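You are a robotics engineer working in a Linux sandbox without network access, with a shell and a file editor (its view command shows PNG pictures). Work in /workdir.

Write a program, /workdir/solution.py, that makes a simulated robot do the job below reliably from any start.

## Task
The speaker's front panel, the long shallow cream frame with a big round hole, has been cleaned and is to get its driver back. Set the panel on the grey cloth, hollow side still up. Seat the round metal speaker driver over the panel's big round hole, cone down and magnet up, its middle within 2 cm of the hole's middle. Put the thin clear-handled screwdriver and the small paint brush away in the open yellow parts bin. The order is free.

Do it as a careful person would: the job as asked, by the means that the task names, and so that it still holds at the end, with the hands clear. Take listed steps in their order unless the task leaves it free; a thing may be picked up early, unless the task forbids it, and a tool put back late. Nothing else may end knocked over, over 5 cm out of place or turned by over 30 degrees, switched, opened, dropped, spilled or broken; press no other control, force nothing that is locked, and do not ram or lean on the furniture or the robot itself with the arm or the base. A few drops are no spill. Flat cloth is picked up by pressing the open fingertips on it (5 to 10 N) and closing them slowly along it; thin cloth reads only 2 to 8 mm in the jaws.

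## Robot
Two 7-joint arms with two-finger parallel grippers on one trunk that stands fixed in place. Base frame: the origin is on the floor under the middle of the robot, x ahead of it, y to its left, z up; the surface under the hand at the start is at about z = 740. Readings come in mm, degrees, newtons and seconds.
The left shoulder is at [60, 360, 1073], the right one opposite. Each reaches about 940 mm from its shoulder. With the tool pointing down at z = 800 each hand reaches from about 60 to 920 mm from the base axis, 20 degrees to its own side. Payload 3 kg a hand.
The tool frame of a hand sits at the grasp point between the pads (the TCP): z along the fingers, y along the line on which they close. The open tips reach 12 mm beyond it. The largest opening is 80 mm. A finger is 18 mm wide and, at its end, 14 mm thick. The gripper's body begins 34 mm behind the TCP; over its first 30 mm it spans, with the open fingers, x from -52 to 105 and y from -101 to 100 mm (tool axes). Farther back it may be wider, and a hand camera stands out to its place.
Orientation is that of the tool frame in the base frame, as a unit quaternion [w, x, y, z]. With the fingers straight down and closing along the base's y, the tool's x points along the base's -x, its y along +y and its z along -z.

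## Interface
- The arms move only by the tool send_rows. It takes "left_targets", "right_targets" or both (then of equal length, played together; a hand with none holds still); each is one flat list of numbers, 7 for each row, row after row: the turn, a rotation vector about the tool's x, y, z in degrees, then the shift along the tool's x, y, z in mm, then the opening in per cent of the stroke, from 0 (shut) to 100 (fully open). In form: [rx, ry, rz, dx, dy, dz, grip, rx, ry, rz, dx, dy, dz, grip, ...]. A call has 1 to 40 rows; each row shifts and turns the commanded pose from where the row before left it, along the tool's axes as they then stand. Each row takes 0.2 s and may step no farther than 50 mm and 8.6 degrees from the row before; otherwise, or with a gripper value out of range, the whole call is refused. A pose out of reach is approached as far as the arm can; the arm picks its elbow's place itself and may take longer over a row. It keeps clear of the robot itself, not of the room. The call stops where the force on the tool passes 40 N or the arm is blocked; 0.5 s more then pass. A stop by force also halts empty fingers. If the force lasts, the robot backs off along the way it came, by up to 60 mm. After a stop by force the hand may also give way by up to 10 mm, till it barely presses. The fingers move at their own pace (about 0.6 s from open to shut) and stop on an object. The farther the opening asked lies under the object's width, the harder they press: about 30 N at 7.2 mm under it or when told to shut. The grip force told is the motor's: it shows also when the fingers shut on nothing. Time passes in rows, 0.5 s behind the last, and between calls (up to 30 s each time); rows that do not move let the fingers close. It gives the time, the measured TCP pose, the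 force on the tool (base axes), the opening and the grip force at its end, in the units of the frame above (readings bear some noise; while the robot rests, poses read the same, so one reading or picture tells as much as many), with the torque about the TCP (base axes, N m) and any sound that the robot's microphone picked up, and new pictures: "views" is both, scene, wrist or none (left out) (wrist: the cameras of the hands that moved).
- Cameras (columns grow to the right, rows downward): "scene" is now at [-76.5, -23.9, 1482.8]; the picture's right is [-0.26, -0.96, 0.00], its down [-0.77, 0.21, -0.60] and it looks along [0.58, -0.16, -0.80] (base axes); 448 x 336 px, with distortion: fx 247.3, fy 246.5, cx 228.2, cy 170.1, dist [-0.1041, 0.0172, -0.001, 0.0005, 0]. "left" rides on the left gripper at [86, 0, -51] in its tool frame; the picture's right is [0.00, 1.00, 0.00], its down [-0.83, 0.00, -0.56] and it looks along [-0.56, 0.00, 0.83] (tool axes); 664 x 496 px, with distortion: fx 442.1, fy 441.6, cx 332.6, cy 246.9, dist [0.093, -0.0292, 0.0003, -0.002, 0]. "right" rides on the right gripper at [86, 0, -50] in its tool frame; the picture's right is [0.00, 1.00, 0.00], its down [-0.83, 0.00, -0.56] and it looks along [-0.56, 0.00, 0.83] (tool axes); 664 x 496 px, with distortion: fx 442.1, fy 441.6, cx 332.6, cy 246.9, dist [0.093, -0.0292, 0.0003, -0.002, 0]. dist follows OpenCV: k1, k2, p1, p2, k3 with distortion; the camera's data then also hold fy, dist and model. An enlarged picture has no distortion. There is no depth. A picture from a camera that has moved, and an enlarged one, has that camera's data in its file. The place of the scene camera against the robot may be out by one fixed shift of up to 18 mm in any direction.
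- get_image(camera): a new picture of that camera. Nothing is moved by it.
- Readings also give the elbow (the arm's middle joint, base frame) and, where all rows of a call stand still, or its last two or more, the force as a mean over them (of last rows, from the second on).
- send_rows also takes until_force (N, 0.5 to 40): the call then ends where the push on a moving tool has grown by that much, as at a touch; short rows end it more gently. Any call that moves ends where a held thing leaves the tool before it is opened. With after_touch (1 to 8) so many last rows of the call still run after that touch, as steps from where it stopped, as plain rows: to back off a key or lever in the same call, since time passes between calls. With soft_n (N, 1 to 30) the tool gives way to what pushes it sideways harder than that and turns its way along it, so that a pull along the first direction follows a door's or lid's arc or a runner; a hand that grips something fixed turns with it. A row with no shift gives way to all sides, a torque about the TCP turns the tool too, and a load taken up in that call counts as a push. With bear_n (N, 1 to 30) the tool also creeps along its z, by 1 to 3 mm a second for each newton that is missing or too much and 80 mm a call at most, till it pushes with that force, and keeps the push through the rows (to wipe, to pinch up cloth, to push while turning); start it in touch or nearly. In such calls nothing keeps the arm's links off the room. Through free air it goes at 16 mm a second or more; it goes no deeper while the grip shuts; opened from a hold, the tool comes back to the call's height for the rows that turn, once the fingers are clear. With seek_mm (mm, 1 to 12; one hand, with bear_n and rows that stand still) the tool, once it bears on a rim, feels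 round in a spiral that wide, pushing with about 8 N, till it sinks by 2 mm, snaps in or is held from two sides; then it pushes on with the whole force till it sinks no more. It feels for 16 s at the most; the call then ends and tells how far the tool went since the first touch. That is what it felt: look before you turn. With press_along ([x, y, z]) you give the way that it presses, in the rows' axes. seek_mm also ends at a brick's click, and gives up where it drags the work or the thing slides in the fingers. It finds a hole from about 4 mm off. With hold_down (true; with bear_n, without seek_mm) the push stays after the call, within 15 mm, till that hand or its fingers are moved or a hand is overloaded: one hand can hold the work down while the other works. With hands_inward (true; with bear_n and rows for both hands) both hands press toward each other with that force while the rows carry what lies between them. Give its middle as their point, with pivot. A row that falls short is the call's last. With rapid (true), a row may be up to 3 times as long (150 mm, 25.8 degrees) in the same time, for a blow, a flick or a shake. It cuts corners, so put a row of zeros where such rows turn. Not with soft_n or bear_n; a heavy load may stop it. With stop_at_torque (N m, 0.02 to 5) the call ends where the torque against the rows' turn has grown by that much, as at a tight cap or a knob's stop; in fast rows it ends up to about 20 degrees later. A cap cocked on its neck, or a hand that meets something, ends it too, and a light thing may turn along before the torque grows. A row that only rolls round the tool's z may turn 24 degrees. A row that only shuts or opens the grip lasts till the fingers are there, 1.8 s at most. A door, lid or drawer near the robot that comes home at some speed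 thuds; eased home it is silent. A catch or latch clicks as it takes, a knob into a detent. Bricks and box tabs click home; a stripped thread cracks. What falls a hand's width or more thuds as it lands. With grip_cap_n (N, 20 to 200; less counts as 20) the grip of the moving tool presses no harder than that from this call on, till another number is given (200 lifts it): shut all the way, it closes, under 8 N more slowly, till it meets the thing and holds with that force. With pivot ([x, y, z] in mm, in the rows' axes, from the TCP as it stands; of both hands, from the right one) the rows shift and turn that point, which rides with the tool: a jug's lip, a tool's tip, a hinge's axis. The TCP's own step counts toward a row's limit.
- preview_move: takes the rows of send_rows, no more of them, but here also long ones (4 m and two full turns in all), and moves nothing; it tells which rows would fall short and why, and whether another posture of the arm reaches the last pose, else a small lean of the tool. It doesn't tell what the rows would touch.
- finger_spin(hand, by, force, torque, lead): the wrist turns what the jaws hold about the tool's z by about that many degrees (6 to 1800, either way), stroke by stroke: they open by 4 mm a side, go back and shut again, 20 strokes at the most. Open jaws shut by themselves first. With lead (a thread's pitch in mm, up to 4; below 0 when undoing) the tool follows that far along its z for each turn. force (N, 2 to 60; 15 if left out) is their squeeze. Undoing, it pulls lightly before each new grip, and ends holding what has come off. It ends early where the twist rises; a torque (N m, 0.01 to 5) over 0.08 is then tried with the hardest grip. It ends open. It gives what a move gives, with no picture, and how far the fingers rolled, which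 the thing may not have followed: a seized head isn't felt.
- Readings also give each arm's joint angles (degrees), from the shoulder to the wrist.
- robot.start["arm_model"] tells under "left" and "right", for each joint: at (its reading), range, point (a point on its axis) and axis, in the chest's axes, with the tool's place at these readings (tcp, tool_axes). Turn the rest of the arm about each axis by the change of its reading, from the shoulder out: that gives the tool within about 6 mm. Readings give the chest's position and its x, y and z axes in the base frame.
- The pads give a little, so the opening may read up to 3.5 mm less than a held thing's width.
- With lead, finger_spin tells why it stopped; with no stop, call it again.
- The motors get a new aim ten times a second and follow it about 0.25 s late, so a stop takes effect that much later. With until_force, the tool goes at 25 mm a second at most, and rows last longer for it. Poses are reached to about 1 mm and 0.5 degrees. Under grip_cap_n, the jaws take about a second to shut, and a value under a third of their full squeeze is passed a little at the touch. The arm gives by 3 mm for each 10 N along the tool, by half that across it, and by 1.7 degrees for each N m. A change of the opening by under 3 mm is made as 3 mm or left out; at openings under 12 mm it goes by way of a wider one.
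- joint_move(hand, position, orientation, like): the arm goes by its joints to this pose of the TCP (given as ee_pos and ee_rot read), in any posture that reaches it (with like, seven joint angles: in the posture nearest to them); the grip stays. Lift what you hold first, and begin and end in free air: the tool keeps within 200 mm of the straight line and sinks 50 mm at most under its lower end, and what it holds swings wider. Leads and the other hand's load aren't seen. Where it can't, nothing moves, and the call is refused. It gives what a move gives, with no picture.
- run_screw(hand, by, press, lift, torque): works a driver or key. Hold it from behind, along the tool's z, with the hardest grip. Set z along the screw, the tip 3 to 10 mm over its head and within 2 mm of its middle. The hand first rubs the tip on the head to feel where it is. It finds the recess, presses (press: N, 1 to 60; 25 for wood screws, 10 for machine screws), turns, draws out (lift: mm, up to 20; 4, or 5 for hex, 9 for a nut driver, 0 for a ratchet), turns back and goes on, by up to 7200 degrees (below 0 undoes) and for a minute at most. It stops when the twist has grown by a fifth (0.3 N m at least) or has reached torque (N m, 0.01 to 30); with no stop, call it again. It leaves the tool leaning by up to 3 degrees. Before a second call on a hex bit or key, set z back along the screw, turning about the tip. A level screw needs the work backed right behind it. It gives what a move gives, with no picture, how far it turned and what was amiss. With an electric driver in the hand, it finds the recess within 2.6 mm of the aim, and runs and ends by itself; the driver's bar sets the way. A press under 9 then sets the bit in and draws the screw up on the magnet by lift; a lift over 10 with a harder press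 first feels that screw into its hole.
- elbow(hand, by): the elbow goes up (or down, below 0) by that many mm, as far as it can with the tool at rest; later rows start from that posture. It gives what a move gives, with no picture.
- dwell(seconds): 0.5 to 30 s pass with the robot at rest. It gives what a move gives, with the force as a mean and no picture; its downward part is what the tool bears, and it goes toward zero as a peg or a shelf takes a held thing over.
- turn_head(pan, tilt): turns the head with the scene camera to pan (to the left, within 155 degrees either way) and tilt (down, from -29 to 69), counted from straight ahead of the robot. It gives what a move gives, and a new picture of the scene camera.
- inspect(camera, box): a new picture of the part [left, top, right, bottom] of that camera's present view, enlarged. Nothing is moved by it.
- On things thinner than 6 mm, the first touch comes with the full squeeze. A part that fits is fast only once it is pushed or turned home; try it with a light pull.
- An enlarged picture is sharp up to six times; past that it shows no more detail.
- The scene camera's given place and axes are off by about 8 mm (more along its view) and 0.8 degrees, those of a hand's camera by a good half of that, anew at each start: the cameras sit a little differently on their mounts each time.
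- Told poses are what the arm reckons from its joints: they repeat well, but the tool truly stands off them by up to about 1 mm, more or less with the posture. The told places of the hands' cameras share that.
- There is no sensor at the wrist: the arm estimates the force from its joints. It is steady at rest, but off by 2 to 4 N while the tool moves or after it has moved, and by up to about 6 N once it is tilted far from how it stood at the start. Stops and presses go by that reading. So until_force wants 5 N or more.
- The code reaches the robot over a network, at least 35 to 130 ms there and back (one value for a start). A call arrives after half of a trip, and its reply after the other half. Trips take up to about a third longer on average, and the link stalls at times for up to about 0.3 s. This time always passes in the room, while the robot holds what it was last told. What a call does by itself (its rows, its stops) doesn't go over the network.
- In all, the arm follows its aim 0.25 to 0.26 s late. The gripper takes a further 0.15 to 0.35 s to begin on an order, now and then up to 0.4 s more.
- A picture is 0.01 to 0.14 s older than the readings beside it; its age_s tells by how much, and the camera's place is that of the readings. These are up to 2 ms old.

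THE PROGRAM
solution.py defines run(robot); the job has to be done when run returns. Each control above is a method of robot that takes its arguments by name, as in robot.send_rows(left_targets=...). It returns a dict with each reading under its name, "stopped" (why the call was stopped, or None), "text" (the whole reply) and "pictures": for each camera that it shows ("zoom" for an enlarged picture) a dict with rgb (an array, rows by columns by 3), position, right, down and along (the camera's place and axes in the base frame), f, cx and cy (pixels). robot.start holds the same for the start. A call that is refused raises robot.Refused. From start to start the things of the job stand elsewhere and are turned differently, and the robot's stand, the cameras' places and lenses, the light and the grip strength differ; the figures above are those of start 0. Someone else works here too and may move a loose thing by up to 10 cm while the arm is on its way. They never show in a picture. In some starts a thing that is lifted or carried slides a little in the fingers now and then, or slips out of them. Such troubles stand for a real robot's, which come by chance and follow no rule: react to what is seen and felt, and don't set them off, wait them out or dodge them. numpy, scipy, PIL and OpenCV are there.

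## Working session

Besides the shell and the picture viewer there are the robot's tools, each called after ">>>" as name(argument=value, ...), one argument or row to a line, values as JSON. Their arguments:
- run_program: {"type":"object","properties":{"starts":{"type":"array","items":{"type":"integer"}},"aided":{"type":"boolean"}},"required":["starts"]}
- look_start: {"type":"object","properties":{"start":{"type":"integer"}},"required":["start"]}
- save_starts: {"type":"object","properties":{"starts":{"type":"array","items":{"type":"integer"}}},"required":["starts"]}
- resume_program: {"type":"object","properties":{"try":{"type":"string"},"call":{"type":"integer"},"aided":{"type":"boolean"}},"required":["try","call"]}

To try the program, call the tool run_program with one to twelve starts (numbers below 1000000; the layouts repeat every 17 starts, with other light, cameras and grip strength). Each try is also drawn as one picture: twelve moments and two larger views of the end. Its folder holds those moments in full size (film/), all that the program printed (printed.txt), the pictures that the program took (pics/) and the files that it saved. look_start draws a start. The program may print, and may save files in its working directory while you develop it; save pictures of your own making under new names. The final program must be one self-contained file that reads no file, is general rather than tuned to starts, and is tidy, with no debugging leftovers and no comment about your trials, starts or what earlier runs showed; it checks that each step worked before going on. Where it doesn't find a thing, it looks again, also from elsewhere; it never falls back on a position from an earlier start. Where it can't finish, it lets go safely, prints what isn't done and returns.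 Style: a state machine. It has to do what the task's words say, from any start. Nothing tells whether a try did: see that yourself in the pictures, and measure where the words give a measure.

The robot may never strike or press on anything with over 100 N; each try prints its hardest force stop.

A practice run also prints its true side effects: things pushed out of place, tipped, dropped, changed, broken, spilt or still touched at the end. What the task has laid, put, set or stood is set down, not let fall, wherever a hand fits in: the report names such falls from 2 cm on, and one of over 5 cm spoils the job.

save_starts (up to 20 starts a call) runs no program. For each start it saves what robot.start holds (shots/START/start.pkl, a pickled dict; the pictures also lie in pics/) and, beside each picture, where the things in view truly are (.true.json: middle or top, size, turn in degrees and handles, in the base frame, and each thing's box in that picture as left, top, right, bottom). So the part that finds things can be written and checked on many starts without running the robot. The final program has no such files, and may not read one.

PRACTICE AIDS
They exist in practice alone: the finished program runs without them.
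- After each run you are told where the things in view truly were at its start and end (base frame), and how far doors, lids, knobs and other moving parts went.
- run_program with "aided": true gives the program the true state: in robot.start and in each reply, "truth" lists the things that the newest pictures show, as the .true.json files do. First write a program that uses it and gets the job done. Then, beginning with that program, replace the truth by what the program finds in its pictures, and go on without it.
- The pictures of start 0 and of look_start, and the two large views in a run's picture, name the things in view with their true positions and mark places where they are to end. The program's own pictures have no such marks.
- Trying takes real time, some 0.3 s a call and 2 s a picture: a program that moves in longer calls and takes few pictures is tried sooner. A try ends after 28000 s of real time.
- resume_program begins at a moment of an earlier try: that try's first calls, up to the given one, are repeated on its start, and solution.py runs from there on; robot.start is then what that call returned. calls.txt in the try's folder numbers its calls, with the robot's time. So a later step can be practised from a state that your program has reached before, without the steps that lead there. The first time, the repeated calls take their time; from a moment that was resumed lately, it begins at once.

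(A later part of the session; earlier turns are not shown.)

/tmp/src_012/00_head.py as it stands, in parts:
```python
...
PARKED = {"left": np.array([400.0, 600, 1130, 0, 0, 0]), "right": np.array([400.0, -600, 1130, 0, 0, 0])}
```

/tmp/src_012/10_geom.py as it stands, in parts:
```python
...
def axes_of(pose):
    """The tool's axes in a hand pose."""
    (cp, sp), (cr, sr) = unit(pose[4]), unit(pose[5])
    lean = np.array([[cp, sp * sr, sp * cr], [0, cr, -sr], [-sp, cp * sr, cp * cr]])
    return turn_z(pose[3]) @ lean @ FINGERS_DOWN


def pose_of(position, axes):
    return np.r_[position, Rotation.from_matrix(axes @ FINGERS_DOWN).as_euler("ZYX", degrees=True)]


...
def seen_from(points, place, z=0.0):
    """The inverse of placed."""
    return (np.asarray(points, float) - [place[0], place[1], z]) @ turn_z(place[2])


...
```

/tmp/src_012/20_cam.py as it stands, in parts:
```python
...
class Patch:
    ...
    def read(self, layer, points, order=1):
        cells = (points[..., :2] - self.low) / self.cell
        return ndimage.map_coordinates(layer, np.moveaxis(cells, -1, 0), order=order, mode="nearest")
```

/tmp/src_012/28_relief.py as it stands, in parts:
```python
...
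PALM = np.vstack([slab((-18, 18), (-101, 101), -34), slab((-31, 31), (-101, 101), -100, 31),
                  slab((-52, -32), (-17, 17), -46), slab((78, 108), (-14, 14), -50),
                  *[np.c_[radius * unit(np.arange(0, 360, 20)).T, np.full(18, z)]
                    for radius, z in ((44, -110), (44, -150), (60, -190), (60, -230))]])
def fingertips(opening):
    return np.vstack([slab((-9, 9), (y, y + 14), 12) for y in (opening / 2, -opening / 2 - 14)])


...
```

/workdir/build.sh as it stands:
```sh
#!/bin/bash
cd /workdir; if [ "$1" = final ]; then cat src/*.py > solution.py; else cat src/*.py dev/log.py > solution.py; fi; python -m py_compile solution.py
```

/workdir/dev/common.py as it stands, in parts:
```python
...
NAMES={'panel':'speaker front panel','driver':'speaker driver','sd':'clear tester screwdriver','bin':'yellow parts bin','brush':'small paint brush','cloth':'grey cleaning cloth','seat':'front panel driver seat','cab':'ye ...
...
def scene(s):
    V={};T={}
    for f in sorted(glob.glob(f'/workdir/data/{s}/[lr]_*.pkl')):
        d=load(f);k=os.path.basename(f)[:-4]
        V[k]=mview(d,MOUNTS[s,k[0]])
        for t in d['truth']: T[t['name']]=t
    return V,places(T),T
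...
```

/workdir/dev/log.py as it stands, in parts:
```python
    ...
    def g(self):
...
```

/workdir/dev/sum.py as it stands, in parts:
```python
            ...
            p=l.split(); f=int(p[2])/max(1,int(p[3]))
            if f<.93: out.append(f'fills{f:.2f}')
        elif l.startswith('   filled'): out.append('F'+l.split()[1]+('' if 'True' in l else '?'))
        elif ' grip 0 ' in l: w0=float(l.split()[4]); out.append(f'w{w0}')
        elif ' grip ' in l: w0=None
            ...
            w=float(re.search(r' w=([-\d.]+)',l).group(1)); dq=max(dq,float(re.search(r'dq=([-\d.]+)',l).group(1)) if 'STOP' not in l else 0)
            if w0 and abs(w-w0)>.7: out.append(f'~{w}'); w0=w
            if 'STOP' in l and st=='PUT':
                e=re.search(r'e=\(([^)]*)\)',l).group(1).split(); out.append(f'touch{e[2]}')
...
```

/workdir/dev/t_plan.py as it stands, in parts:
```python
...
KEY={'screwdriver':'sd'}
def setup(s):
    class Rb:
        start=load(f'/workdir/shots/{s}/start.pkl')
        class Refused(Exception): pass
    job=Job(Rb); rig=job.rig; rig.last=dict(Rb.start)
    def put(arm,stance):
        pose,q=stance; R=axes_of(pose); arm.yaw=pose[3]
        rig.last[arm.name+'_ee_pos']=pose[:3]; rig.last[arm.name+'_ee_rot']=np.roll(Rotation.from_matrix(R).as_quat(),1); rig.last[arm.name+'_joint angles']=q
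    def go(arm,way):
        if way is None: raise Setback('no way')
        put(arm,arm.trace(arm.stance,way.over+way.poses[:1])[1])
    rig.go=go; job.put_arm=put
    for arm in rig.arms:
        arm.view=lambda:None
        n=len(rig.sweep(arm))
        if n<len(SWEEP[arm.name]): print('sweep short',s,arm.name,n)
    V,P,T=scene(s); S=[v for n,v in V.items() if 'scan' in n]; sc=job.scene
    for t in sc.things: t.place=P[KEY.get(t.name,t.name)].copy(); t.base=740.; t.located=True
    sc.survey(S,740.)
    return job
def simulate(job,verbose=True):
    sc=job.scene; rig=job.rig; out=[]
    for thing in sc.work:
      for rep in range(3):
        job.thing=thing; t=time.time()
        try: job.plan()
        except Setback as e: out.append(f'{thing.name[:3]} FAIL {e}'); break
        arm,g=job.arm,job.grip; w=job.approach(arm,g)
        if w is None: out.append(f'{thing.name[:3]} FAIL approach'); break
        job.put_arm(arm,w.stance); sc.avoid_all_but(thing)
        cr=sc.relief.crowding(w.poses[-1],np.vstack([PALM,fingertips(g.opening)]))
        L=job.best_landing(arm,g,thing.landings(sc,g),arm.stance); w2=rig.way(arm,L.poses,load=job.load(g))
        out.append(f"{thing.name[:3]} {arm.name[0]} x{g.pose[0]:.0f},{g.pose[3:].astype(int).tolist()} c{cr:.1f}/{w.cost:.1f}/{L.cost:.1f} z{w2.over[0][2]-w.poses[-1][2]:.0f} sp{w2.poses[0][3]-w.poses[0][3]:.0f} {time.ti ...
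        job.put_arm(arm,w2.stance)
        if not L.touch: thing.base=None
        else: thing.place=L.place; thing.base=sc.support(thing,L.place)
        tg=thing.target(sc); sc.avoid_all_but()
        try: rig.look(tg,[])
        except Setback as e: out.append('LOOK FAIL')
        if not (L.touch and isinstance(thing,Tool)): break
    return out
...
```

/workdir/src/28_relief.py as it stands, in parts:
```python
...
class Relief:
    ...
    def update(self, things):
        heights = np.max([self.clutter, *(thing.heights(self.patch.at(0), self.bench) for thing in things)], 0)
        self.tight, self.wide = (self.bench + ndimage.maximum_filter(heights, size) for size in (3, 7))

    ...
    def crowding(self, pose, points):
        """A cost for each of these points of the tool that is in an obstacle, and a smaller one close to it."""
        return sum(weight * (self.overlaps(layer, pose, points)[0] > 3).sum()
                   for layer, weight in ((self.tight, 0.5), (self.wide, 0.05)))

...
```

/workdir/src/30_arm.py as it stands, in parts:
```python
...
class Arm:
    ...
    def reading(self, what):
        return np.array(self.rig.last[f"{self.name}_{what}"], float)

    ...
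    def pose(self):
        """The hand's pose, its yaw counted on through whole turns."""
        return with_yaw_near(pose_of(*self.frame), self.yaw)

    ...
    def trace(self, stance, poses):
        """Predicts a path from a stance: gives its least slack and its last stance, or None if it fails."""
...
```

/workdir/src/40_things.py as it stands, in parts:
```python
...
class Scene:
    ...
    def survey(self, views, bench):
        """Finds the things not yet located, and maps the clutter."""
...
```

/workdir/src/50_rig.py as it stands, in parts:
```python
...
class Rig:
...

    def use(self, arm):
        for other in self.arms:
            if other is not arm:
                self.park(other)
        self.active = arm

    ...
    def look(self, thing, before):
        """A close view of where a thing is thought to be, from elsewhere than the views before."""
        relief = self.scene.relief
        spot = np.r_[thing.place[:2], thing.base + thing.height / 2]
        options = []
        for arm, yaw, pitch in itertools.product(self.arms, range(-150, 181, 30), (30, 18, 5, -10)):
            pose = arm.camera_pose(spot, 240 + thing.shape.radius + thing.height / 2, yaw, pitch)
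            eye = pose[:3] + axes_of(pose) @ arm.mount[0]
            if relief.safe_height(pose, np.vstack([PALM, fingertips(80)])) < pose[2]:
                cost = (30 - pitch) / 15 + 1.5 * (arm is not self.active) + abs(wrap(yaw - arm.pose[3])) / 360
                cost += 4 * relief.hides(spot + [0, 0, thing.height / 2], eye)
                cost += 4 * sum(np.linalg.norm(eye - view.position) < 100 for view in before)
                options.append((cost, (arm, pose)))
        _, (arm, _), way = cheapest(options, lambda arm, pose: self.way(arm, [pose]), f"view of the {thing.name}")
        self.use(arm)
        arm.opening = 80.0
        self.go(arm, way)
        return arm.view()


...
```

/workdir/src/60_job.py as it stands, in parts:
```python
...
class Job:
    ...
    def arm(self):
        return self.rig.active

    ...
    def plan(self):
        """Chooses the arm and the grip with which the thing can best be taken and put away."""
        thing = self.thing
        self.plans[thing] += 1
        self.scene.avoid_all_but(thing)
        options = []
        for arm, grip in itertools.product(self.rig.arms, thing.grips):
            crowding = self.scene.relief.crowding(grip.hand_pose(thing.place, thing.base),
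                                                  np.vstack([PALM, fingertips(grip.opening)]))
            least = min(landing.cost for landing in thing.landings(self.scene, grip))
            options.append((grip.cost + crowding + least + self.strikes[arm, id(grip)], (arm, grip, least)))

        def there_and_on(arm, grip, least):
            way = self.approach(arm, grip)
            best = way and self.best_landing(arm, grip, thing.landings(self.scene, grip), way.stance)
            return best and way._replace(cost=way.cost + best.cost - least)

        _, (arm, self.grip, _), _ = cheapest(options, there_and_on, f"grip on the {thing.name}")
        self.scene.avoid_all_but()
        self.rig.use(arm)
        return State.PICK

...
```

```bash
cd /workdir/dev && sed -i 's/load=\[thing.held(g)\]/load=job.load(g)/' t_plan.py && (python t_plan.py 0 1 2 3 4 5 6 7 8 > /tmp/p1.txt & python t_plan.py 9 10 11 12 13 14 15 16 > /tmp/p2.txt; wait; cat /tmp/p1.txt /tmp/p2.txt | sed 's/ [0-9]*s |/ |/g')
```

```text
0 scr l x31,[180,-6,0] c0.0/0.5/0.0 z204 sp-6 | bru l x46,[180,-6,5] c0.0/0.2/0.1 z220 sp-52 | pan l x-96,[-82,0,0] c0.0/1.2/0.4 z102 sp88 | dri l x0,[90,0,0] c0.0/0.2/0.2 z114 sp-8 0s
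1 scr l x31,[180,-6,0] c0.0/0.5/6.4 z56 sp130 | scr l x30,[180,0,-5] c0.0/3.6/1.0 z192 sp126 | bru l x45,[180,0,-5] c4.7/0.3/1.2 z208 sp99 | pan l x-96,[-82,0,0] c0.0/1.5/0.4 z102 sp-92 | dri l x0,[0,0,0] c0.0/0.2/0.3 z70 sp88 0s
2 scr l x31,[180,-6,0] c0.0/0.7/0.1 z204 sp-43 | bru l x46,[180,-6,0] c0.0/0.1/0.1 z219 sp10 | pan l x-96,[98,15,0] c0.0/2.1/0.4 z102 sp88 | dri l x0,[180,0,0] c0.0/0.9/0.2 z114 sp-21 0s
3 scr l x31,[180,-6,0] c0.0/0.5/0.1 z204 sp-53 | bru l x46,[180,-6,0] c0.0/0.4/0.3 z219 sp-119 | pan l x-96,[98,0,0] c0.0/1.2/0.4 z102 sp88 | dri l x0,[0,0,0] c0.0/0.3/0.3 z114 sp37 0s
4 scr l x31,[180,-6,0] c0.0/0.5/0.1 z204 sp-48 | bru l x46,[180,-6,5] c0.0/0.3/0.2 z220 sp-72 | pan r x-96,[-82,15,0] c0.0/0.8/0.6 z102 sp88 | dri r x0,[0,0,0] c0.0/0.5/0.6 z114 sp36 0s
5 scr l x31,[180,-6,0] c0.0/0.5/0.2 z204 sp62 | bru l x48,[180,-18,0] c0.0/0.2/0.0 z239 sp-14 | pan l x-96,[98,30,0] c0.0/1.9/0.4 z102 sp88 | dri r x0,[0,0,0] c0.0/0.6/0.3 z114 sp40 0s
6 scr l x31,[180,-6,0] c0.0/0.5/0.1 z204 sp47 | bru l x45,[180,0,0] c1.4/0.4/0.0 z237 sp-17 | pan r x-96,[-82,0,0] c0.0/0.7/0.5 z102 sp-86 | dri l x0,[0,0,0] c0.0/0.9/0.2 z114 sp-9 0s
7 scr l x31,[180,-6,0] c0.0/0.5/0.6 z204 sp231 | bru l x-47,[0,-18,-5] c1.6/1.8/0.5 z264 sp146 | pan r x8,[0,0,0] c0.0/0.6/0.4 z102 sp89 | dri r x0,[90,0,0] c0.0/0.2/0.2 z114 sp9 0s
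8 scr l x31,[180,-6,0] c0.0/0.5/0.1 z204 sp-22 | bru l x49,[180,-18,5] c0.3/0.8/0.0 z240 sp16 | pan r x-96,[-82,30,0] c0.2/0.7/0.4 z102 sp88 | dri r x0,[180,0,0] c0.0/0.0/0.2 z114 sp-0 0s
9 scr l x31,[180,-6,0] c0.0/0.5/0.1 z204 sp-34 | bru l x46,[180,-6,0] c0.0/0.5/0.5 z219 sp-184 | pan r x-96,[-82,30,0] c0.1/0.7/0.4 z102 sp88 | dri r x0,[0,0,0] c0.0/0.1/0.2 z114 sp23 0s
10 scr l x31,[180,-6,0] c0.0/0.5/0.2 z204 sp-57 | bru l x-44,[0,-6,0] c0.0/0.9/0.8 z226 sp-294 | pan l x-96,[98,15,0] c0.0/1.5/0.4 z102 sp88 | dri r x0,[180,0,0] c0.0/0.6/0.3 z114 sp-44 0s
11 scr l x31,[180,-6,0] c0.0/0.5/0.1 z204 sp52 | bru l x46,[180,-6,0] c0.0/0.2/0.1 z219 sp-46 | pan l x-96,[-82,0,0] c0.0/1.1/0.4 z102 sp84 | dri l x0,[180,0,0] c0.0/0.3/0.2 z114 sp-10 0sTraceback (most recent call last):
  File "/workdir/solution.py", line 961, in park
    self.go(arm, self.way(arm, [PARKED[arm.name]]))
    ~~~~~~~^^^^^^^^^^^^^^^^^^^^^^^^^^^^^^^^^^^^^^^^
  File "/workdir/dev/t_plan.py", line 13, in go
    if way is None: raise Setback('no way')
                    ^^^^^^^^^^^^^^^^^^^^^^^
Setback: no way

During handling of the above exception, another exception occurred:

Traceback (most recent call last):
  File "/workdir/dev/t_plan.py", line 47, in <module>
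    print(s,' | '.join(simulate(setup(s))),flush=True)
                       ~~~~~~~~^^^^^^^^^^
  File "/workdir/dev/t_plan.py", line 41, in simulate
    try: rig.look(tg,[])
         ~~~~~~~~^^^^^^^
  File "/workdir/solution.py", line 1002, in look
    self.use(arm)
    ~~~~~~~~^^^^^
  File "/workdir/solution.py", line 974, in use
    self.park(other)
    ~~~~~~~~~^^^^^^^
  File "/workdir/solution.py", line 963, in park
    self.untangle(arm)
    ~~~~~~~~~~~~~^^^^^
  File "/workdir/solution.py", line 968, in untangle
    arm.attempt(at_height(arm.pose, max(arm.pose[2], parked[2])), 20, 5)
    ~~~~~~~~~~~^^^^^^^^^^^^^^^^^^^^^^^^^^^^^^^^^^^^^^^^^^^^^^^^^^^^^^^^^
  File "/workdir/solution.py", line 580, in attempt
    stopped = self.run(goal, step, turn, **options)
  File "/workdir/solution.py", line 568, in run
    stopped = self.send([[*Rotation.from_matrix(axes_of(a).T @ axes_of(b)).as_rotvec(degrees=True),
  File "/workdir/solution.py", line 559, in send
    self.rig.last = self.rig.robot.send_rows(
                    ^^^^^^^^^^^^^^^^^^^^^^^^
AttributeError: type object 'Rb' has no attribute 'send_rows'
```

```bash
cd /workdir/dev && python - <<'E'
from common import *
V,P,T=scene(13)
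for n,t in T.items():
    if t.get('size') and len(t['size'])==3 and t['size'][2]>35: print(n,t.get('centre'),t['size'],t.get('yaw'))
print(P)
E
python - <<'E'
s=open('/workdir/dev/t_plan.py').read()
s=s.replace("    rig.go=go; job.put_arm=put\n","""    rig.go=go; job.put_arm=put
    def untangle(arm):
        print('   (untangle',arm.name,')'); put(arm,arm.trace((pose_of(arm.tcp,arm.tool),arm.rest),[PARKED[arm.name]])[1])
    rig.untangle=untangle
""")
s=s.replace("    sc.survey(S,740.)\n","    sc.survey(S,740.); job.T=T\n")
s=s.replace("def simulate(","""def clearance(job,pose,opening,skip):
    pts=pose[:3]+np.vstack([PALM,fingertips(opening)])@axes_of(pose).T; best=(99,'')
    for n,t in job.T.items():
        if n in skip or not t.get('centre') or len(t.get('size') or [])!=3 or t['size'][2]<35 or t.get('yaw') is None or 'cord' in n or 'lead' in n: continue
        q=np.abs(seen_from(pts,[*t['centre'][:2],t['yaw']],t['centre'][2]))-np.array(t['size'])/2
        d=(np.linalg.norm(np.maximum(q,0),axis=1)+np.minimum(q.max(1),0)).min()
        best=min(best,(d,n.split()[-1]))
    return f'{best[0]:.0f}{best[1][:4]}' if best[0]<15 else ''
def simulate(""")
s=s.replace("c{cr:.1f}/","c{cr:.1f}<{clearance(job,w.poses[-1],g.opening,[NAMES[KEY.get(thing.name,thing.name)],NAMES['panel']]) if rep==0 else ''}>/")
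s=s.replace(" z{w2.over[0][2]-w.poses[-1][2]:.0f} sp{w2.poses[0][3]-w.poses[0][3]:.0f} {time.time()-t:.0f}s","")
open('/workdir/dev/t_plan.py','w').write(s)
E
(python t_plan.py 1 6 7 8 > /tmp/p1.txt & python t_plan.py 12 13 14 15 16 > /tmp/p2.txt; wait; cat /tmp/p1.txt /tmp/p2.txt)
```

```text
speaker front panel [425.0, -440.0, 773.0] [122.0, 232.0, 66.0] -90.0
speaker driver [415.0, -314.0, 764.0] [94.0, 94.0, 49.0] -174.0
clear tester screwdriver [442.0, -153.0, 745.0] [12.0, 10.0, 135.0] 140.0
yellow parts bin [748.0, 121.0, 802.0] [150.0, 235.0, 125.0] -106.0
black memory stick [595.0, -310.0, 746.0] [23.0, 11.0, 48.0] -41.0
tall black subwoofer [777.0, 582.0, 865.0] [160.0, 223.0, 250.0] -58.0
black test probe [389.0, 280.0, 747.0] [17.0, 17.0, 111.0] -83.0
red test probe [364.0, 423.0, 747.0] [17.0, 17.0, 111.0] -52.0
yellow speaker cabinet [744.0, -218.0, 797.0] [122.0, 232.0, 115.0] -84.0
soldering iron [414.0, 528.0, 752.0] [27.0, 27.0, 225.0] -120.0
{'panel': array([ 425., -440.,    0.]), 'driver': array([ 415., -314., -174.]), 'sd': array([ 442., -153.,   50.]), 'bin': array([748., 121., 164.]), 'brush': array([690., 327.,  74.]), 'cloth': array([416. ,  41. ,  -2.3]), 'seat': array([ 433., -440.,    0.]), 'cab': array([ 744., -218.,    6.])}
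1 scr l x31,[180,-6,0] c0.0<>/0.5/6.4 | scr l x30,[180,0,-5] c0.0<>/3.6/1.0 | bru l x45,[180,0,-5] c4.7<-7bin>/0.3/1.2 | pan l x-96,[-82,0,0] c0.0<>/1.5/0.4 | dri l x0,[0,0,0] c0.0<>/0.2/0.3
6 scr l x31,[180,-6,0] c0.0<>/0.5/0.1 | bru l x45,[180,0,0] c1.4<9subw>/0.4/0.0 | pan r x-96,[-82,0,0] c0.0<>/0.7/0.5 | dri l x0,[0,0,0] c0.0<>/0.9/0.2
7 scr l x31,[180,-6,0] c0.0<>/0.5/0.6 | bru l x-47,[0,-18,-5] c1.6<14subw>/1.8/0.5 | pan r x8,[0,0,0] c0.0<0driv>/0.6/0.4 | dri r x0,[90,0,0] c0.0<>/0.2/0.2
8 scr l x31,[180,-6,0] c0.0<>/0.5/0.1 | bru l x49,[180,-18,5] c0.3<>/0.8/0.0 | pan r x-96,[-82,30,0] c0.2<>/0.7/0.4 | dri r x0,[180,0,0] c0.0<>/0.0/0.2
   (untangle left )
12 scr l x30,[180,0,0] c0.2<12bin>/0.5/0.1 | bru l x-43,[0,0,0] c0.8<>/0.6/0.2 | pan l x-96,[-82,0,0] c0.0<>/1.2/0.5 | dri r x0,[0,0,0] c0.0<>/0.0/0.0
13 scr l x31,[180,-6,0] c0.0<>/0.5/0.1 | bru l x45,[180,0,0] c6.8<-13subw>/0.4/0.0 | pan r x8,[0,0,0] c0.0<>/0.6/0.4 | dri r x0,[180,0,0] c0.0<>/0.5/0.4
14 scr l x31,[180,-6,0] c0.0<>/0.5/0.1 | bru l x-43,[0,0,0] c1.4<11subw>/0.6/0.3 | pan r x-96,[-82,30,0] c0.2<>/0.7/0.4 | dri r x0,[270,0,0] c0.0<>/0.0/0.2
15 scr l x31,[180,-6,0] c0.0<>/0.5/0.2 | bru l x-43,[0,0,0] c3.1<6subw>/0.8/0.5 | pan l x-96,[98,0,0] c0.0<>/1.2/0.4 | dri l x0,[0,0,0] c0.0<>/0.2/0.3
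16 scr l x31,[180,-6,0] c0.0<>/0.5/0.2 | bru l x46,[180,-6,0] c0.0<>/0.5/0.4 | pan r x-96,[-82,0,0] c0.0<>/0.8/0.4 | dri r x0,[270,0,0] c0.0<>/0.0/0.2
```

```bash
cd /workdir && cat > dev/ed.py <<'E'
def sub(f,a,b,n=1):
    f='/workdir/'+f; s=open(f).read(); assert s.count(a)>=1,(f,a); open(f,'w').write(s.replace(a,b) if n==0 else s.replace(a,b,n))
H,G,C,S,K,L,A,T,R,J=['src/'+n+'.py' for n in '00_head 10_geom 20_cam 22_shape 25_cal 28_relief 30_arm 40_things 50_rig 60_job'.split()]
D='dev/log.py'
E
cd dev && python - <<'E'
from ed import *
sub(L,"((self.tight, 0.5), (self.wide, 0.05))","((self.tight, 1.0), (self.wide, 0.05))")
sub(R,'''    def use(self, arm):''','''    def ease(self):
        """Untangles the working arm if its upper arm or forearm has rolled far over."""
        if np.abs(self.active.reading("joint angles")[[2, 4]]).max() > 50:
            self.untangle(self.active)

    def use(self, arm):''')
sub(R,'''        self.use(arm)
        arm.opening, views''','''        self.ease()
        self.use(arm)
        arm.opening, views''')
sub(R,'''        relief = self.scene.relief
        spot''','''        self.ease()
        relief = self.scene.relief
        spot''')
sub(J,'''        self.plans[thing] += 1
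''','''        self.plans[thing] += 1
        self.rig.ease()
''')
sub('dev/t_plan.py',"print('   (untangle',arm.name,')'); ","print('u'+arm.name[0],end=' '); ")
E
(python t_plan.py 0 1 2 3 4 5 6 7 8 > /tmp/p1.txt & python t_plan.py 9 10 11 12 13 14 15 16 > /tmp/p2.txt; wait; cat /tmp/p1.txt /tmp/p2.txt | sed 's/c0.0<>//g')
```

```text
0 scr l x31,[180,-6,0] /0.5/0.0 | bru l x46,[180,-6,5] /0.2/0.1 | pan l x-96,[-82,0,0] /1.2/0.4 | dri l x0,[90,0,0] /0.2/0.2
ul 1 scr l x31,[180,-6,0] /0.5/6.4 | scr l x30,[180,0,0] /0.6/0.7 | bru l x-44,[0,-6,0] /0.1/0.5 | pan l x-96,[-82,0,0] /1.3/0.4 | dri l x0,[90,0,0] /0.2/0.2
ul 2 scr l x31,[180,-6,0] /0.7/0.1 | bru l x46,[180,-6,0] /0.1/0.1 | pan l x-96,[98,15,0] /2.1/0.4 | dri l x0,[0,0,0] /1.2/0.2
3 scr l x31,[180,-6,0] /0.5/0.1 | bru l x46,[180,-6,0] /0.4/0.3 | pan l x-96,[98,0,0] /1.2/0.4 | dri l x0,[0,0,0] /0.3/0.3
4 scr l x31,[180,-6,0] /0.5/0.1 | bru l x46,[180,-6,5] /0.3/0.2 | pan r x-96,[-82,15,0] /0.8/0.6 | dri r x0,[0,0,0] /0.5/0.6
ul 5 scr l x31,[180,-6,0] /0.5/0.2 | bru l x48,[180,-18,0] /0.2/0.0 | pan l x-96,[98,30,0] /1.9/0.4 | dri r x0,[0,0,0] /0.6/0.3
6 scr l x31,[180,-6,0] /0.5/0.1 | bru l x45,[180,0,5] c1.3<15subw>/0.4/0.0 | pan r x-96,[-82,0,0] /0.7/0.5 | dri l x0,[0,0,0] /0.9/0.2
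7 scr l x31,[180,-6,0] /0.5/0.6 | bru l x-47,[0,-18,-5] c2.5<14subw>/1.8/0.5 | pan r x8,[0,0,0] c0.0<0driv>/0.6/0.4 | dri r x0,[90,0,0] /0.2/0.2
8 scr l x31,[180,-6,0] /0.5/0.1 | bru l x49,[180,-18,5] c0.3<>/0.8/0.0 | pan r x-96,[-82,30,0] c0.2<>/0.7/0.4 | dri r x0,[180,0,0] /0.0/0.2
ul 9 scr l x31,[180,-6,0] /0.5/0.1 | bru l x46,[180,-6,0] /0.5/0.5 | pan r x-96,[-82,30,0] c0.1<>/0.7/0.4 | dri r x0,[0,0,0] /0.1/0.2
ul 10 scr l x31,[180,-6,0] /0.5/0.2 | bru l x-44,[0,-6,0] /0.9/0.8 | pan l x-96,[-82,-15,0] /1.7/0.4 | dri r x0,[180,0,0] /0.6/0.3
11 scr l x31,[180,-6,0] /0.5/0.1 | bru l x46,[180,-6,0] /0.2/0.1 | pan l x-96,[-82,0,0] /1.1/0.4 | dri l x0,[180,0,0] /0.3/0.2
ul 12 scr l x30,[180,0,0] c0.2<12bin>/0.5/0.1 | bru l x45,[180,0,0] c0.1<11bin>/0.4/0.3 | pan l x-96,[-82,0,0] /1.2/0.4 | dri r x0,[0,0,0] /0.5/0.0
13 scr l x31,[180,-6,0] /0.5/0.1 | bru l x36,[180,40,0] c0.2<-2bin>/0.1/6.7 | bru l x46,[180,-6,0] /0.3/0.2 | pan r x8,[0,0,0] /0.6/0.4 | dri r x0,[180,0,0] /0.5/0.4
ul 14 scr l x31,[180,-6,0] /0.5/0.1 | bru l x-43,[0,0,5] c1.4<>/0.6/0.3 | pan r x-96,[-82,30,0] c0.2<>/0.7/0.4 | dri r x0,[270,0,0] /0.0/0.2
15 scr l x31,[180,-6,0] /0.5/0.2 | bru l x-43,[0,0,5] c4.5<10subw>/0.8/0.5 | pan l x-96,[98,0,0] /1.2/0.4 | dri l x0,[0,0,0] /0.2/0.3
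16 scr l x31,[180,-6,0] /0.5/0.2 | bru l x46,[180,-6,0] /0.5/0.4 | pan r x-96,[-82,0,0] /0.8/0.4 | dri r x0,[270,0,0] /0.0/0.2
```

```bash
cd /workdir/dev && python - <<'E'
from ed import *
sub(L,"(self.bench + ndimage.maximum_filter(heights, size) for size in (3, 7))","(self.bench + 1.06 * ndimage.maximum_filter(heights, size) for size in (3, 7))")
sub('dev/sum.py',"if f<.93:","if f<.8:")
sub('dev/sum.py',"        elif ' grip 0 ' in l:","        elif ' swing ' in l: out.append('U'+l.split()[0])\n        elif ' grip 0 ' in l:")
sub('dev/sum.py',"abs(w-w0)>.7","abs(w-w0)>.3")
sub('dev/sum.py',"            if 'STOP' in l and st=='PUT':","            if 'limit' in l: out.append(f'HARD({st})')\n            if 'STOP' in l and st=='PUT':")
E
(python t_plan.py 7 13 6 > /tmp/p1.txt & python t_plan.py 15 12 14 > /tmp/p2.txt; wait; cat /tmp/p1.txt /tmp/p2.txt | sed 's/c0.0<>//g'); cd ..; ./build.sh
```

```text
7 scr l x31,[180,-6,0] /0.5/0.7 | bru l x-47,[0,-18,-5] c2.5<14subw>/2.2/0.5 | pan r x8,[0,0,0] c0.0<0driv>/0.6/0.4 | dri r x0,[90,0,0] /0.2/0.2
13 scr l x31,[180,-6,0] /0.5/0.1 | bru l x40,[180,20,-5] c0.3<9subw>/0.3/6.8 | bru l x46,[180,-6,0] /0.3/0.2 | pan r x8,[0,0,0] /0.6/0.4 | dri r x0,[270,0,0] /0.3/0.6
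6 scr l x31,[180,-6,0] /0.5/0.1 | bru l x45,[180,0,5] c1.3<15subw>/0.5/0.1 | pan r x-96,[-82,0,0] /0.8/0.5 | dri l x0,[0,0,0] /1.0/0.2
15 scr l x31,[180,-6,0] /0.5/0.2 | bru l x-43,[0,0,5] c4.5<10subw>/0.9/0.5 | pan l x-96,[98,0,0] /1.2/0.4 | dri l x0,[0,0,0] /0.2/0.3
ul 12 scr l x30,[180,0,0] c0.2<12bin>/0.5/0.1 | bru l x45,[180,0,0] c0.1<11bin>/0.4/0.3 | pan l x-96,[-82,0,0] /1.2/0.4 | dri r x0,[0,0,0] /0.5/0.1
ul 14 scr l x31,[180,-6,0] /0.5/0.1 | bru l x-43,[0,0,5] c1.4<>/0.7/0.3 | pan r x-96,[-82,30,0] c0.2<>/0.8/0.4 | dri r x0,[270,0,0] /0.0/0.2
```

>>> run_program(
  starts=[1,2,6,7,13,15],
)

```text
start 1: the program ran to its end; ended at 476 s after 250 calls; force stops 0; side effects: clear tester screwdriver was let fall 2 cm into its place; picture: runs/018_start1/film.png
truly, at the start (base frame, mm): speaker front panel middle [425.0, -340.0, 773.0], turned -90.0 degrees; grey cleaning cloth middle [416.0, 141.0, 742.0], its own corners [[297.0, 288.0, 743.0], [288.0, 8.0, 741.0], [529.0, -3.0, 743.0], [537.0, 278.0, 743.0]], 100% lying open; speaker driver middle [373.0, -182.0, 764.0], turned -90.0 degrees; front panel driver seat top [433.0, -340.0, 752.0], turned -90.0 degrees; clear tester screwdriver middle [442.0, -53.0, 745.0], turned 140.0 degrees; yellow parts bin middle [752.0, 102.0, 802.0], turned 126.0 degrees; small paint brush middle [775.0, 315.0, 745.0], turned -153.0 degrees; memory stick cap middle [580.0, -226.0, 746.0], turned -41.0 degrees; black memory stick middle [595.0, -210.0, 746.0], turned -41.0 degrees; yellow charger board middle [580.0, -315.0, 751.0], turned -153.0 degrees; yellow speaker cabinet middle [744.0, -118.0, 797.0], turned -84.0 degrees; tan tone board middle [626.0, -295.0, 748.0], turned -137.0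 degrees; maroon cover plate middle [635.0, -370.0, 746.0], turned -180.0 degrees; driver screw middle [524.0, -58.0, 742.0], turned 103.0 degrees; driver screw middle [541.0, -44.0, 742.0], turned 48.0 degrees; brown amplifier board middle [704.0, -312.0, 746.0], turned -122.0 degrees
truly, at the end (base frame, mm): speaker front panel middle [417.0, 140.0, 777.0], turned -3.0 degrees; grey cleaning cloth middle [415.0, 141.0, 742.0], its own corners [[296.0, 288.0, 743.0], [287.0, 9.0, 741.0], [528.0, -3.0, 743.0], [537.0, 277.0, 743.0]], 100% lying open; speaker driver middle [418.0, 146.0, 781.0], turned 87.0 degrees; front panel driver seat top [417.0, 148.0, 756.0], turned -3.0 degrees; yellow parts bin middle [752.0, 102.0, 802.0], turned 126.0 degrees; small paint brush middle [756.0, 104.0, 796.0], turned 126.0 degrees; tall subwoofer bass knob middle [677.0, 619.0, 945.0], turned to 0.0 degrees (shut 0.0, open 270.0); soldering iron middle [414.0, 628.0, 752.0], turned -120.0 degrees; multimeter range dial middle [528.0, 514.0, 771.0], turned to 0.0 degrees (shut 0.0, open 338.0); red test probe middle [364.0, 523.0, 747.0], turned -52.0 degrees; soldering iron plug middle [547.0, 721.0, 782.0], turned -138.0 degrees; digital multimeter middle [530.0, 514.0, 754.0], turned -99.0 degrees; red test lead middle [355.0, 444.0, 743.0]; dusty relay board middle [560.0, -531.0, 753.0], turned -30.0 degrees; black test lead middle [360.0, 418.0, 742.0]; black power strip middle [572.0, 735.0, 755.0], turned -138.0 degrees
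truly, parts that move: tall subwoofer bass knob turns from 0 (shut) to 270 (open) degrees: 0 at the start, 0 to 0 on the way, 0 at the end; multimeter range dial turns from 0 (shut) to 338 (open) degrees: 0 at the start, 0 to 0 on the way, 0 at the end
Carry, brush: it has slipped out of the fingers
Lift, brush: it has slipped out of the fingers
Carry, brush: it has slipped out of the fingers
All done.

start 2: the program ran to its end; ended at 338 s after 179 calls; force stops 0; side effects: none; picture: runs/018_start2/film.png
truly, at the start (base frame, mm): speaker front panel middle [375.0, -440.0, 773.0], turned -90.0 degrees; grey cleaning cloth middle [366.0, 41.0, 742.0], its own corners [[247.0, 188.0, 743.0], [238.0, -92.0, 741.0], [479.0, -103.0, 743.0], [487.0, 178.0, 743.0]], 100% lying open; speaker driver middle [353.0, -288.0, 764.0], turned 19.0 degrees; front panel driver seat top [383.0, -440.0, 752.0], turned -90.0 degrees; clear tester screwdriver middle [392.0, -153.0, 745.0], turned 140.0 degrees; yellow parts bin middle [647.0, 35.0, 802.0], turned -173.0 degrees; small paint brush middle [415.0, 231.0, 745.0], turned -3.0 degrees; yellow charger board middle [530.0, -415.0, 751.0], turned -153.0 degrees; small volume board middle [537.0, -515.0, 748.0], turned -177.0 degrees; maroon cover plate middle [585.0, -470.0, 746.0], turned -180.0 degrees; copper wire loop middle [527.0, -557.0, 742.0], turned -90.0 degrees; dusty relay board middle [510.0, -631.0, 753.0], turned -30.0 degrees; tan tone board middle [576.0, -395.0, 748.0], turned -137.0 degrees; brown board chip middle [572.0, -576.0, 741.0], turned -30.0 degrees; memory stick cap middle [530.0, -326.0, 746.0], turned -41.0 degrees; clear insulator plate middle [616.0, -581.0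, 741.0], turned -43.0 degrees
truly, at the end (base frame, mm): speaker front panel middle [367.0, 40.0, 777.0], turned -3.0 degrees; grey cleaning cloth middle [366.0, 41.0, 742.0], its own corners [[247.0, 188.0, 743.0], [238.0, -92.0, 741.0], [479.0, -103.0, 743.0], [487.0, 178.0, 743.0]], 100% lying open; speaker driver middle [367.0, 48.0, 781.0], turned -3.0 degrees; front panel driver seat top [367.0, 48.0, 756.0], turned -3.0 degrees; yellow parts bin middle [647.0, 35.0, 802.0], turned -173.0 degrees; tall subwoofer bass knob middle [627.0, 519.0, 945.0], turned to 0.0 degrees (shut 0.0, open 270.0); soldering iron plug middle [497.0, 621.0, 782.0], turned -138.0 degrees; soldering iron middle [364.0, 528.0, 752.0], turned -120.0 degrees; black power strip middle [522.0, 635.0, 755.0], turned -138.0 degrees; dusty relay board middle [510.0, -631.0, 753.0], turned -30.0 degrees; soldering iron rest middle [365.0, 715.0, 759.0], turned -90.0 degrees; clear display window middle [781.0, 616.0, 991.0], turned -50.0 degrees; copper wire loop middle [527.0, -557.0, 742.0], turned -90.0 degrees; multimeter range dial middle [478.0, 414.0, 771.0], turned to 0.0 degrees (shut 0.0, open 338.0); small volume board middle [537.0, -515.0, 748.0], turned -177.0 degrees; tall black subwoofer middle [727.0, 582.0, 865.0], turned -58.0 degrees
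truly, parts that move: tall subwoofer bass knob turns from 0 (shut) to 270 (open) degrees: 0 at the start, 0 to 0 on the way, 0 at the end; multimeter range dial turns from 0 (shut) to 338 (open) degrees: 0 at the start, 0 to 0 on the way, 0 at the end
Lift, screwdriver: it has slid in the fingers
Pick, brush: the fingers closed to 24 mm instead of 18
All done.

start 6: the program ran to its end; ended at 326 s after 167 calls; force stops 0; side effects: none; picture: runs/018_start6/film.png
truly, at the start (base frame, mm): speaker front panel middle [337.0, -409.0, 773.0], turned 84.0 degrees; grey cleaning cloth middle [366.0, 91.0, 742.0], its own corners [[247.0, 238.0, 743.0], [238.0, -42.0, 741.0], [479.0, -53.0, 743.0], [487.0, 228.0, 743.0]], 100% lying open; speaker driver middle [359.0, -239.0, 764.0], turned 7.0 degrees; front panel driver seat top [329.0, -408.0, 752.0], turned 84.0 degrees; clear tester screwdriver middle [392.0, -103.0, 745.0], turned 140.0 degrees; yellow parts bin middle [648.0, 146.0, 802.0], turned 97.0 degrees; small paint brush middle [715.0, 357.0, 745.0], turned 114.0 degrees; memory stick cap middle [530.0, -276.0, 746.0], turned -41.0 degrees; yellow charger board middle [530.0, -365.0, 751.0], turned -153.0 degrees; black memory stick middle [545.0, -260.0, 746.0], turned -41.0 degrees; tan tone board middle [576.0, -345.0, 748.0], turned -137.0 degrees; yellow speaker cabinet middle [694.0, -168.0, 797.0], turned -84.0 degrees; maroon cover plate middle [585.0, -420.0, 746.0], turned -180.0 degrees; brown amplifier board middle [654.0, -362.0, 746.0], turned -122.0 degrees; small volume board middle [537.0, -465.0, 748.0], turned -177.0 degrees; driver screw middle [474.0, -108.0, 742.0], turned 103.0 degrees
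truly, at the end (base frame, mm): speaker front panel middle [366.0, 91.0, 777.0], turned -3.0 degrees; grey cleaning cloth middle [366.0, 91.0, 742.0], its own corners [[247.0, 238.0, 743.0], [238.0, -42.0, 741.0], [479.0, -53.0, 743.0], [487.0, 228.0, 743.0]], 100% lying open; speaker driver middle [367.0, 99.0, 781.0], turned -7.0 degrees; front panel driver seat top [366.0, 99.0, 756.0], turned -3.0 degrees; yellow parts bin middle [648.0, 146.0, 802.0], turned 97.0 degrees; small paint brush middle [653.0, 148.0, 798.0], turned 97.0 degrees; tall subwoofer bass knob middle [627.0, 569.0, 945.0], turned to 0.0 degrees (shut 0.0, open 270.0); soldering iron plug middle [497.0, 671.0, 782.0], turned -138.0 degrees; soldering iron middle [364.0, 578.0, 752.0], turned -120.0 degrees; multimeter range dial middle [478.0, 464.0, 771.0], turned to 0.0 degrees (shut 0.0, open 338.0); dusty relay board middle [510.0, -581.0, 753.0], turned -30.0 degrees; black power strip middle [522.0, 685.0, 755.0], turned -138.0 degrees; digital multimeter middle [480.0, 464.0, 754.0], turned -99.0 degrees; clear display window middle [781.0, 666.0, 991.0], turned -50.0 degrees; red test probe middle [314.0, 473.0, 747.0], turned -52.0 degrees; copper wire loop middle [527.0, -507.0, 742.0], turned -90.0 degrees
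truly, parts that move: tall subwoofer bass knob turns from 0 (shut) to 270 (open) degrees: 0 at the start, 0 to 0 on the way, 0 at the end; multimeter range dial turns from 0 (shut) to 338 (open) degrees: 0 at the start, 0 to 0 on the way, 0 at the end
Lift, panel: it has slipped out of the fingers
All done.

start 7: the program ran to its end; ended at 346 s after 168 calls; force stops 0; side effects: none; picture: runs/018_start7/film.png
truly, at the start (base frame, mm): speaker front panel middle [456.0, -414.0, 773.0], turned -91.0 degrees; grey cleaning cloth middle [466.0, 141.0, 742.0], its own corners [[347.0, 288.0, 743.0], [338.0, 8.0, 741.0], [579.0, -3.0, 743.0], [587.0, 277.0, 743.0]], 100% lying open; speaker driver middle [423.0, -210.0, 764.0], turned 79.0 degrees; front panel driver seat top [464.0, -414.0, 752.0], turned -91.0 degrees; clear tester screwdriver middle [492.0, -53.0, 745.0], turned 140.0 degrees; yellow parts bin middle [806.0, 217.0, 802.0], turned 101.0 degrees; small paint brush middle [748.0, 410.0, 745.0], turned -45.0 degrees; yellow charger board middle [630.0, -316.0, 751.0], turned -153.0 degrees; memory stick cap middle [630.0, -226.0, 746.0], turned -41.0 degrees; black memory stick middle [644.0, -210.0, 746.0], turned -41.0 degrees; tan tone board middle [676.0, -295.0, 748.0], turned -137.0 degrees; maroon cover plate middle [685.0, -370.0, 746.0], turned -180.0 degrees; small volume board middle [637.0, -415.0, 748.0], turned -177.0 degrees; yellow speaker cabinet middle [794.0, -118.0, 797.0], turned -84.0 degrees; brown amplifier board middle [754.0, -313.0, 746.0], turned -122.0 degrees; copper wire loop middle [627.0, -457.0, 742.0], turned -90.0 degrees
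truly, at the end (base frame, mm): speaker front panel middle [464.0, 139.0, 777.0], turned -3.0 degrees; grey cleaning cloth middle [466.0, 141.0, 742.0], its own corners [[347.0, 288.0, 743.0], [338.0, 8.0, 741.0], [579.0, -3.0, 743.0], [587.0, 277.0, 743.0]], 100% lying open; speaker driver middle [464.0, 148.0, 781.0], turned 86.0 degrees; front panel driver seat top [465.0, 147.0, 756.0], turned -3.0 degrees; clear tester screwdriver middle [828.0, 222.0, 749.0], turned 11.0 degrees; yellow parts bin middle [806.0, 217.0, 802.0], turned 101.0 degrees; small paint brush middle [811.0, 217.0, 796.0], turned 101.0 degrees; tall subwoofer bass knob middle [727.0, 619.0, 945.0], turned to 0.0 degrees (shut 0.0, open 270.0); soldering iron middle [464.0, 628.0, 752.0], turned -120.0 degrees; red test probe middle [414.0, 523.0, 747.0], turned -52.0 degrees; multimeter range dial middle [578.0, 514.0, 771.0], turned to 0.0 degrees (shut 0.0, open 338.0); red test lead middle [406.0, 444.0, 743.0]; soldering iron plug middle [597.0, 721.0, 782.0], turned -138.0 degrees; digital multimeter middle [581.0, 514.0, 754.0], turned -99.0 degrees; black test lead middle [410.0, 418.0, 742.0]; soldering iron cord middle [445.0, 550.0, 696.0]
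truly, parts that move: tall subwoofer bass knob turns from 0 (shut) to 270 (open) degrees: 0 at the start, 0 to 0 on the way, 0 at the end; multimeter range dial turns from 0 (shut) to 338 (open) degrees: 0 at the start, 0 to 0 on the way, 0 at the end
Lift, brush: it has slipped out of the fingers
All done.

start 13: the program ran to its end; ended at 360 s after 180 calls; force stops 0; side effects: none; picture: runs/018_start13/film.png
truly, at the start (base frame, mm): speaker front panel middle [425.0, -440.0, 773.0], turned -90.0 degrees; grey cleaning cloth middle [416.0, 41.0, 742.0], its own corners [[297.0, 188.0, 743.0], [288.0, -92.0, 741.0], [529.0, -103.0, 743.0], [537.0, 178.0, 743.0]], 100% lying open; speaker driver middle [415.0, -314.0, 764.0], turned -174.0 degrees; front panel driver seat top [433.0, -440.0, 752.0], turned -90.0 degrees; clear tester screwdriver middle [442.0, -153.0, 745.0], turned 140.0 degrees; yellow parts bin middle [748.0, 121.0, 802.0], turned -106.0 degrees; small paint brush middle [690.0, 327.0, 745.0], turned 74.0 degrees; yellow charger board middle [580.0, -415.0, 751.0], turned -153.0 degrees; memory stick cap middle [580.0, -326.0, 746.0], turned -41.0 degrees; black memory stick middle [595.0, -310.0, 746.0], turned -41.0 degrees; tan tone board middle [626.0, -395.0, 748.0], turned -137.0 degrees; maroon cover plate middle [635.0, -470.0, 746.0], turned -180.0 degrees; small volume board middle [587.0, -515.0, 748.0], turned -177.0 degrees; copper wire loop middle [577.0, -557.0, 742.0], turned -90.0 degrees; brown amplifier board middle [704.0, -412.0, 746.0], turned -122.0 degrees; yellow speaker cabinet middle [744.0, -218.0, 797.0], turned -84.0 degrees
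truly, at the end (base frame, mm): speaker front panel middle [416.0, 40.0, 777.0], turned -2.0 degrees; grey cleaning cloth middle [416.0, 41.0, 742.0], its own corners [[297.0, 189.0, 743.0], [288.0, -92.0, 741.0], [528.0, -103.0, 743.0], [537.0, 177.0, 743.0]], 100% lying open; speaker driver middle [417.0, 48.0, 781.0], turned -92.0 degrees; front panel driver seat top [416.0, 48.0, 756.0], turned -2.0 degrees; clear tester screwdriver middle [713.0, 140.0, 749.0], turned 119.0 degrees; yellow parts bin middle [748.0, 121.0, 802.0], turned -106.0 degrees; small paint brush middle [744.0, 124.0, 798.0], turned 72.0 degrees; tall subwoofer bass knob middle [677.0, 519.0, 945.0], turned to 0.0 degrees (shut 0.0, open 270.0); soldering iron plug middle [547.0, 621.0, 782.0], turned -138.0 degrees; soldering iron middle [414.0, 528.0, 752.0], turned -120.0 degrees; soldering iron rest middle [415.0, 715.0, 759.0], turned -90.0 degrees; black power strip middle [572.0, 635.0, 755.0], turned -138.0 degrees; dusty relay board middle [560.0, -631.0, 753.0], turned -30.0 degrees; multimeter range dial middle [528.0, 414.0, 771.0], turned to 0.0 degrees (shut 0.0, open 338.0); red test probe middle [364.0, 423.0, 747.0], turned -52.0 degrees; copper wire loop middle [577.0, -557.0, 742.0], turned -90.0 degrees
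truly, parts that move: tall subwoofer bass knob turns from 0 (shut) to 270 (open) degrees: 0 at the start, 0 to 0 on the way, 0 at the end; multimeter range dial turns from 0 (shut) to 338 (open) degrees: 0 at the start, 0 to 0 on the way, 0 at the end
All done.

start 15: the program ran to its end; ended at 360 s after 178 calls; force stops 0; side effects: none; picture: runs/018_start15/film.png
truly, at the start (base frame, mm): speaker front panel middle [425.0, -340.0, 773.0], turned -90.0 degrees; grey cleaning cloth middle [416.0, 141.0, 742.0], its own corners [[297.0, 288.0, 743.0], [288.0, 8.0, 741.0], [529.0, -3.0, 743.0], [537.0, 278.0, 743.0]], 100% lying open; speaker driver middle [437.0, -166.0, 764.0], turned -139.0 degrees; front panel driver seat top [433.0, -340.0, 752.0], turned -90.0 degrees; clear tester screwdriver middle [442.0, -53.0, 745.0], turned 140.0 degrees; yellow parts bin middle [749.0, 202.0, 802.0], turned 168.0 degrees; small paint brush middle [721.0, 437.0, 745.0], turned -28.0 degrees; yellow charger board middle [580.0, -315.0, 751.0], turned -153.0 degrees; memory stick cap middle [580.0, -226.0, 746.0], turned -41.0 degrees; black memory stick middle [595.0, -210.0, 746.0], turned -41.0 degrees; tan tone board middle [626.0, -295.0, 748.0], turned -137.0 degrees; maroon cover plate middle [635.0, -370.0, 746.0], turned -180.0 degrees; small volume board middle [587.0, -415.0, 748.0], turned -177.0 degrees; brown amplifier board middle [704.0, -312.0, 746.0], turned -122.0 degrees; yellow speaker cabinet middle [744.0, -118.0, 797.0], turned -84.0 degrees; copper wire loop middle [577.0, -457.0, 742.0], turned -90.0 degrees
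truly, at the end (base frame, mm): speaker front panel middle [414.0, 139.0, 777.0], turned -2.0 degrees; grey cleaning cloth middle [415.0, 143.0, 742.0], its own corners [[298.0, 293.0, 743.0], [285.0, 13.0, 741.0], [525.0, -3.0, 743.0], [538.0, 278.0, 743.0]], 100% lying open; speaker driver middle [415.0, 147.0, 781.0], turned 177.0 degrees; front panel driver seat top [414.0, 147.0, 756.0], turned -2.0 degrees; yellow parts bin middle [749.0, 202.0, 802.0], turned 168.0 degrees; small paint brush middle [752.0, 208.0, 798.0], turned -12.0 degrees; tall subwoofer bass knob middle [677.0, 619.0, 945.0], turned to 0.0 degrees (shut 0.0, open 270.0); soldering iron middle [414.0, 628.0, 752.0], turned -120.0 degrees; multimeter range dial middle [528.0, 514.0, 771.0], turned to 0.0 degrees (shut 0.0, open 338.0); red test probe middle [364.0, 523.0, 747.0], turned -52.0 degrees; soldering iron plug middle [547.0, 721.0, 782.0], turned -138.0 degrees; digital multimeter middle [530.0, 514.0, 754.0], turned -99.0 degrees; red test lead middle [355.0, 444.0, 743.0]; dusty relay board middle [560.0, -531.0, 753.0], turned -30.0 degrees; black test lead middle [360.0, 418.0, 742.0]; black power strip middle [572.0, 735.0, 755.0], turned -138.0 degrees
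truly, parts that move: tall subwoofer bass knob turns from 0 (shut) to 270 (open) degrees: 0 at the start, 0 to 0 on the way, 0 at the end; multimeter range dial turns from 0 (shut) to 338 (open) degrees: 0 at the start, 0 to 0 on the way, 0 at the end
Pick, brush: the fingers closed to 0 mm instead of 24
All done.
```

```bash
cd /workdir && python dev/sum.py runs/018_*
```

```text
018_start1 | scr l 31,-0/180,-6,0 w10.1 touch7.2 F0? locate Ul | scr l 31,-0/180,-6,0 w10.1 touch7.2 F0? locate | scr l 31,-0/180,-6,0 w10.1 ~9.7 F882 | bru l -44,0/0,-6,0 w24.2 ~0.0 [CARRY: it has slipped out of the fingers] F882? locate | bru l -47,-1/0,-18,5 w22.3 ~0.0 [LIFT: it has slipped out of the fingers] F882? locate | bru l -47,-1/0,-18,5 w24.2 ~0.0 [CARRY: it has slipped out of the fingers] F882? locate | bru l -46,0/0,-18,0 w23.9 F3476 | pan l -96,-14/98,0,0 w24.2 touch9.2 | dri l 0,0/180,0,0 w40.2 touch9.7   min scr1.05 bin1.42 bru1.25 pan1.28 clo1.70 dri1.29 dq13 t=470
018_start13 | scr l 31,-0/180,-6,0 w10.0 F889 | bru l 41,0/180,20,0 w17.4 ~16.9 touch5.9 F889? locate Ul | bru l 45,0/180,0,0 w18.1 ~17.7 Ul F3023 | pan r 8,-50/0,0,0 w22.3 touch8.3 | dri r 0,0/90,0,0 w40.0 touch6.4   min scr1.32 bin1.36 bru1.31 pan1.34 clo1.70 dri1.12 dq17 t=352
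018_start15 | scr l 31,-0/180,-6,0 w10.1 F805 | bru l -43,-1/0,0,5 w0.0 [PICK: the fingers closed to 0 mm instead of 24] Ul locate | bru l 40,-1/180,20,-5 w16.1 touch6.1 F805? locate | bru l 46,-0/180,-6,0 w18.2 F3433 | pan l -96,-14/98,0,0 w24.2 touch9.3 | dri l 0,0/180,0,0 w40.0 touch6.8   min scr1.23 bin1.38 bru1.27 pan1.13 clo1.71 dri1.30 dq5 t=352
018_start2 | scr l 31,-0/180,-6,0 w10.2 ~9.0 touch10.4 F0? locate | scr l 31,-0/180,-6,0 w10.2 F928 | bru l 46,-0/180,-6,0 w24.5 [PICK: the fingers closed to 24 mm instead of 18] Ul locate | bru l -44,0/0,-6,0 w24.2 ~23.9 F3198 | pan l -96,-14/-82,-15,0 w24.2 touch9.7 | dri l 0,0/0,0,0 w40.3 touch10.4   min scr1.30 bin1.50 bru1.42 pan0.99 clo1.74 dri1.18 dq24 t=331
018_start6 | scr l 31,-0/180,-6,0 w10.2 ~9.8 ~9.2 F950 | bru l 46,1/180,-6,5 w16.9 ~16.5 F3037 | pan r -96,-14/-82,0,0 w24.1 ~0.0 [LIFT: it has slipped out of the fingers] <v26 no pan 0.00> locate | pan r -96,-14/-82,15,0 w24.1 touch8.1 | dri l 0,0/0,0,0 w40.4 ~39.8 touch11.2   min scr1.26 bin1.57 bru1.57 pan1.18 clo1.66 dri1.03 dq11 t=321
018_start7 | scr l 31,-0/180,-6,0 w10.4 F808 | bru l 41,0/180,20,0 w17.2 ~0.0 [LIFT: it has slipped out of the fingers] F808? locate | bru l -44,0/0,-6,0 w24.0 F2833 | pan r 8,50/0,0,0 w22.4 touch11.5 | dri r 0,0/90,0,0 w40.0 ~39.6 touch9.9   min scr1.26 bin1.41 bru1.45 pan1.24 clo1.64 dri1.35 dq5 t=337
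```

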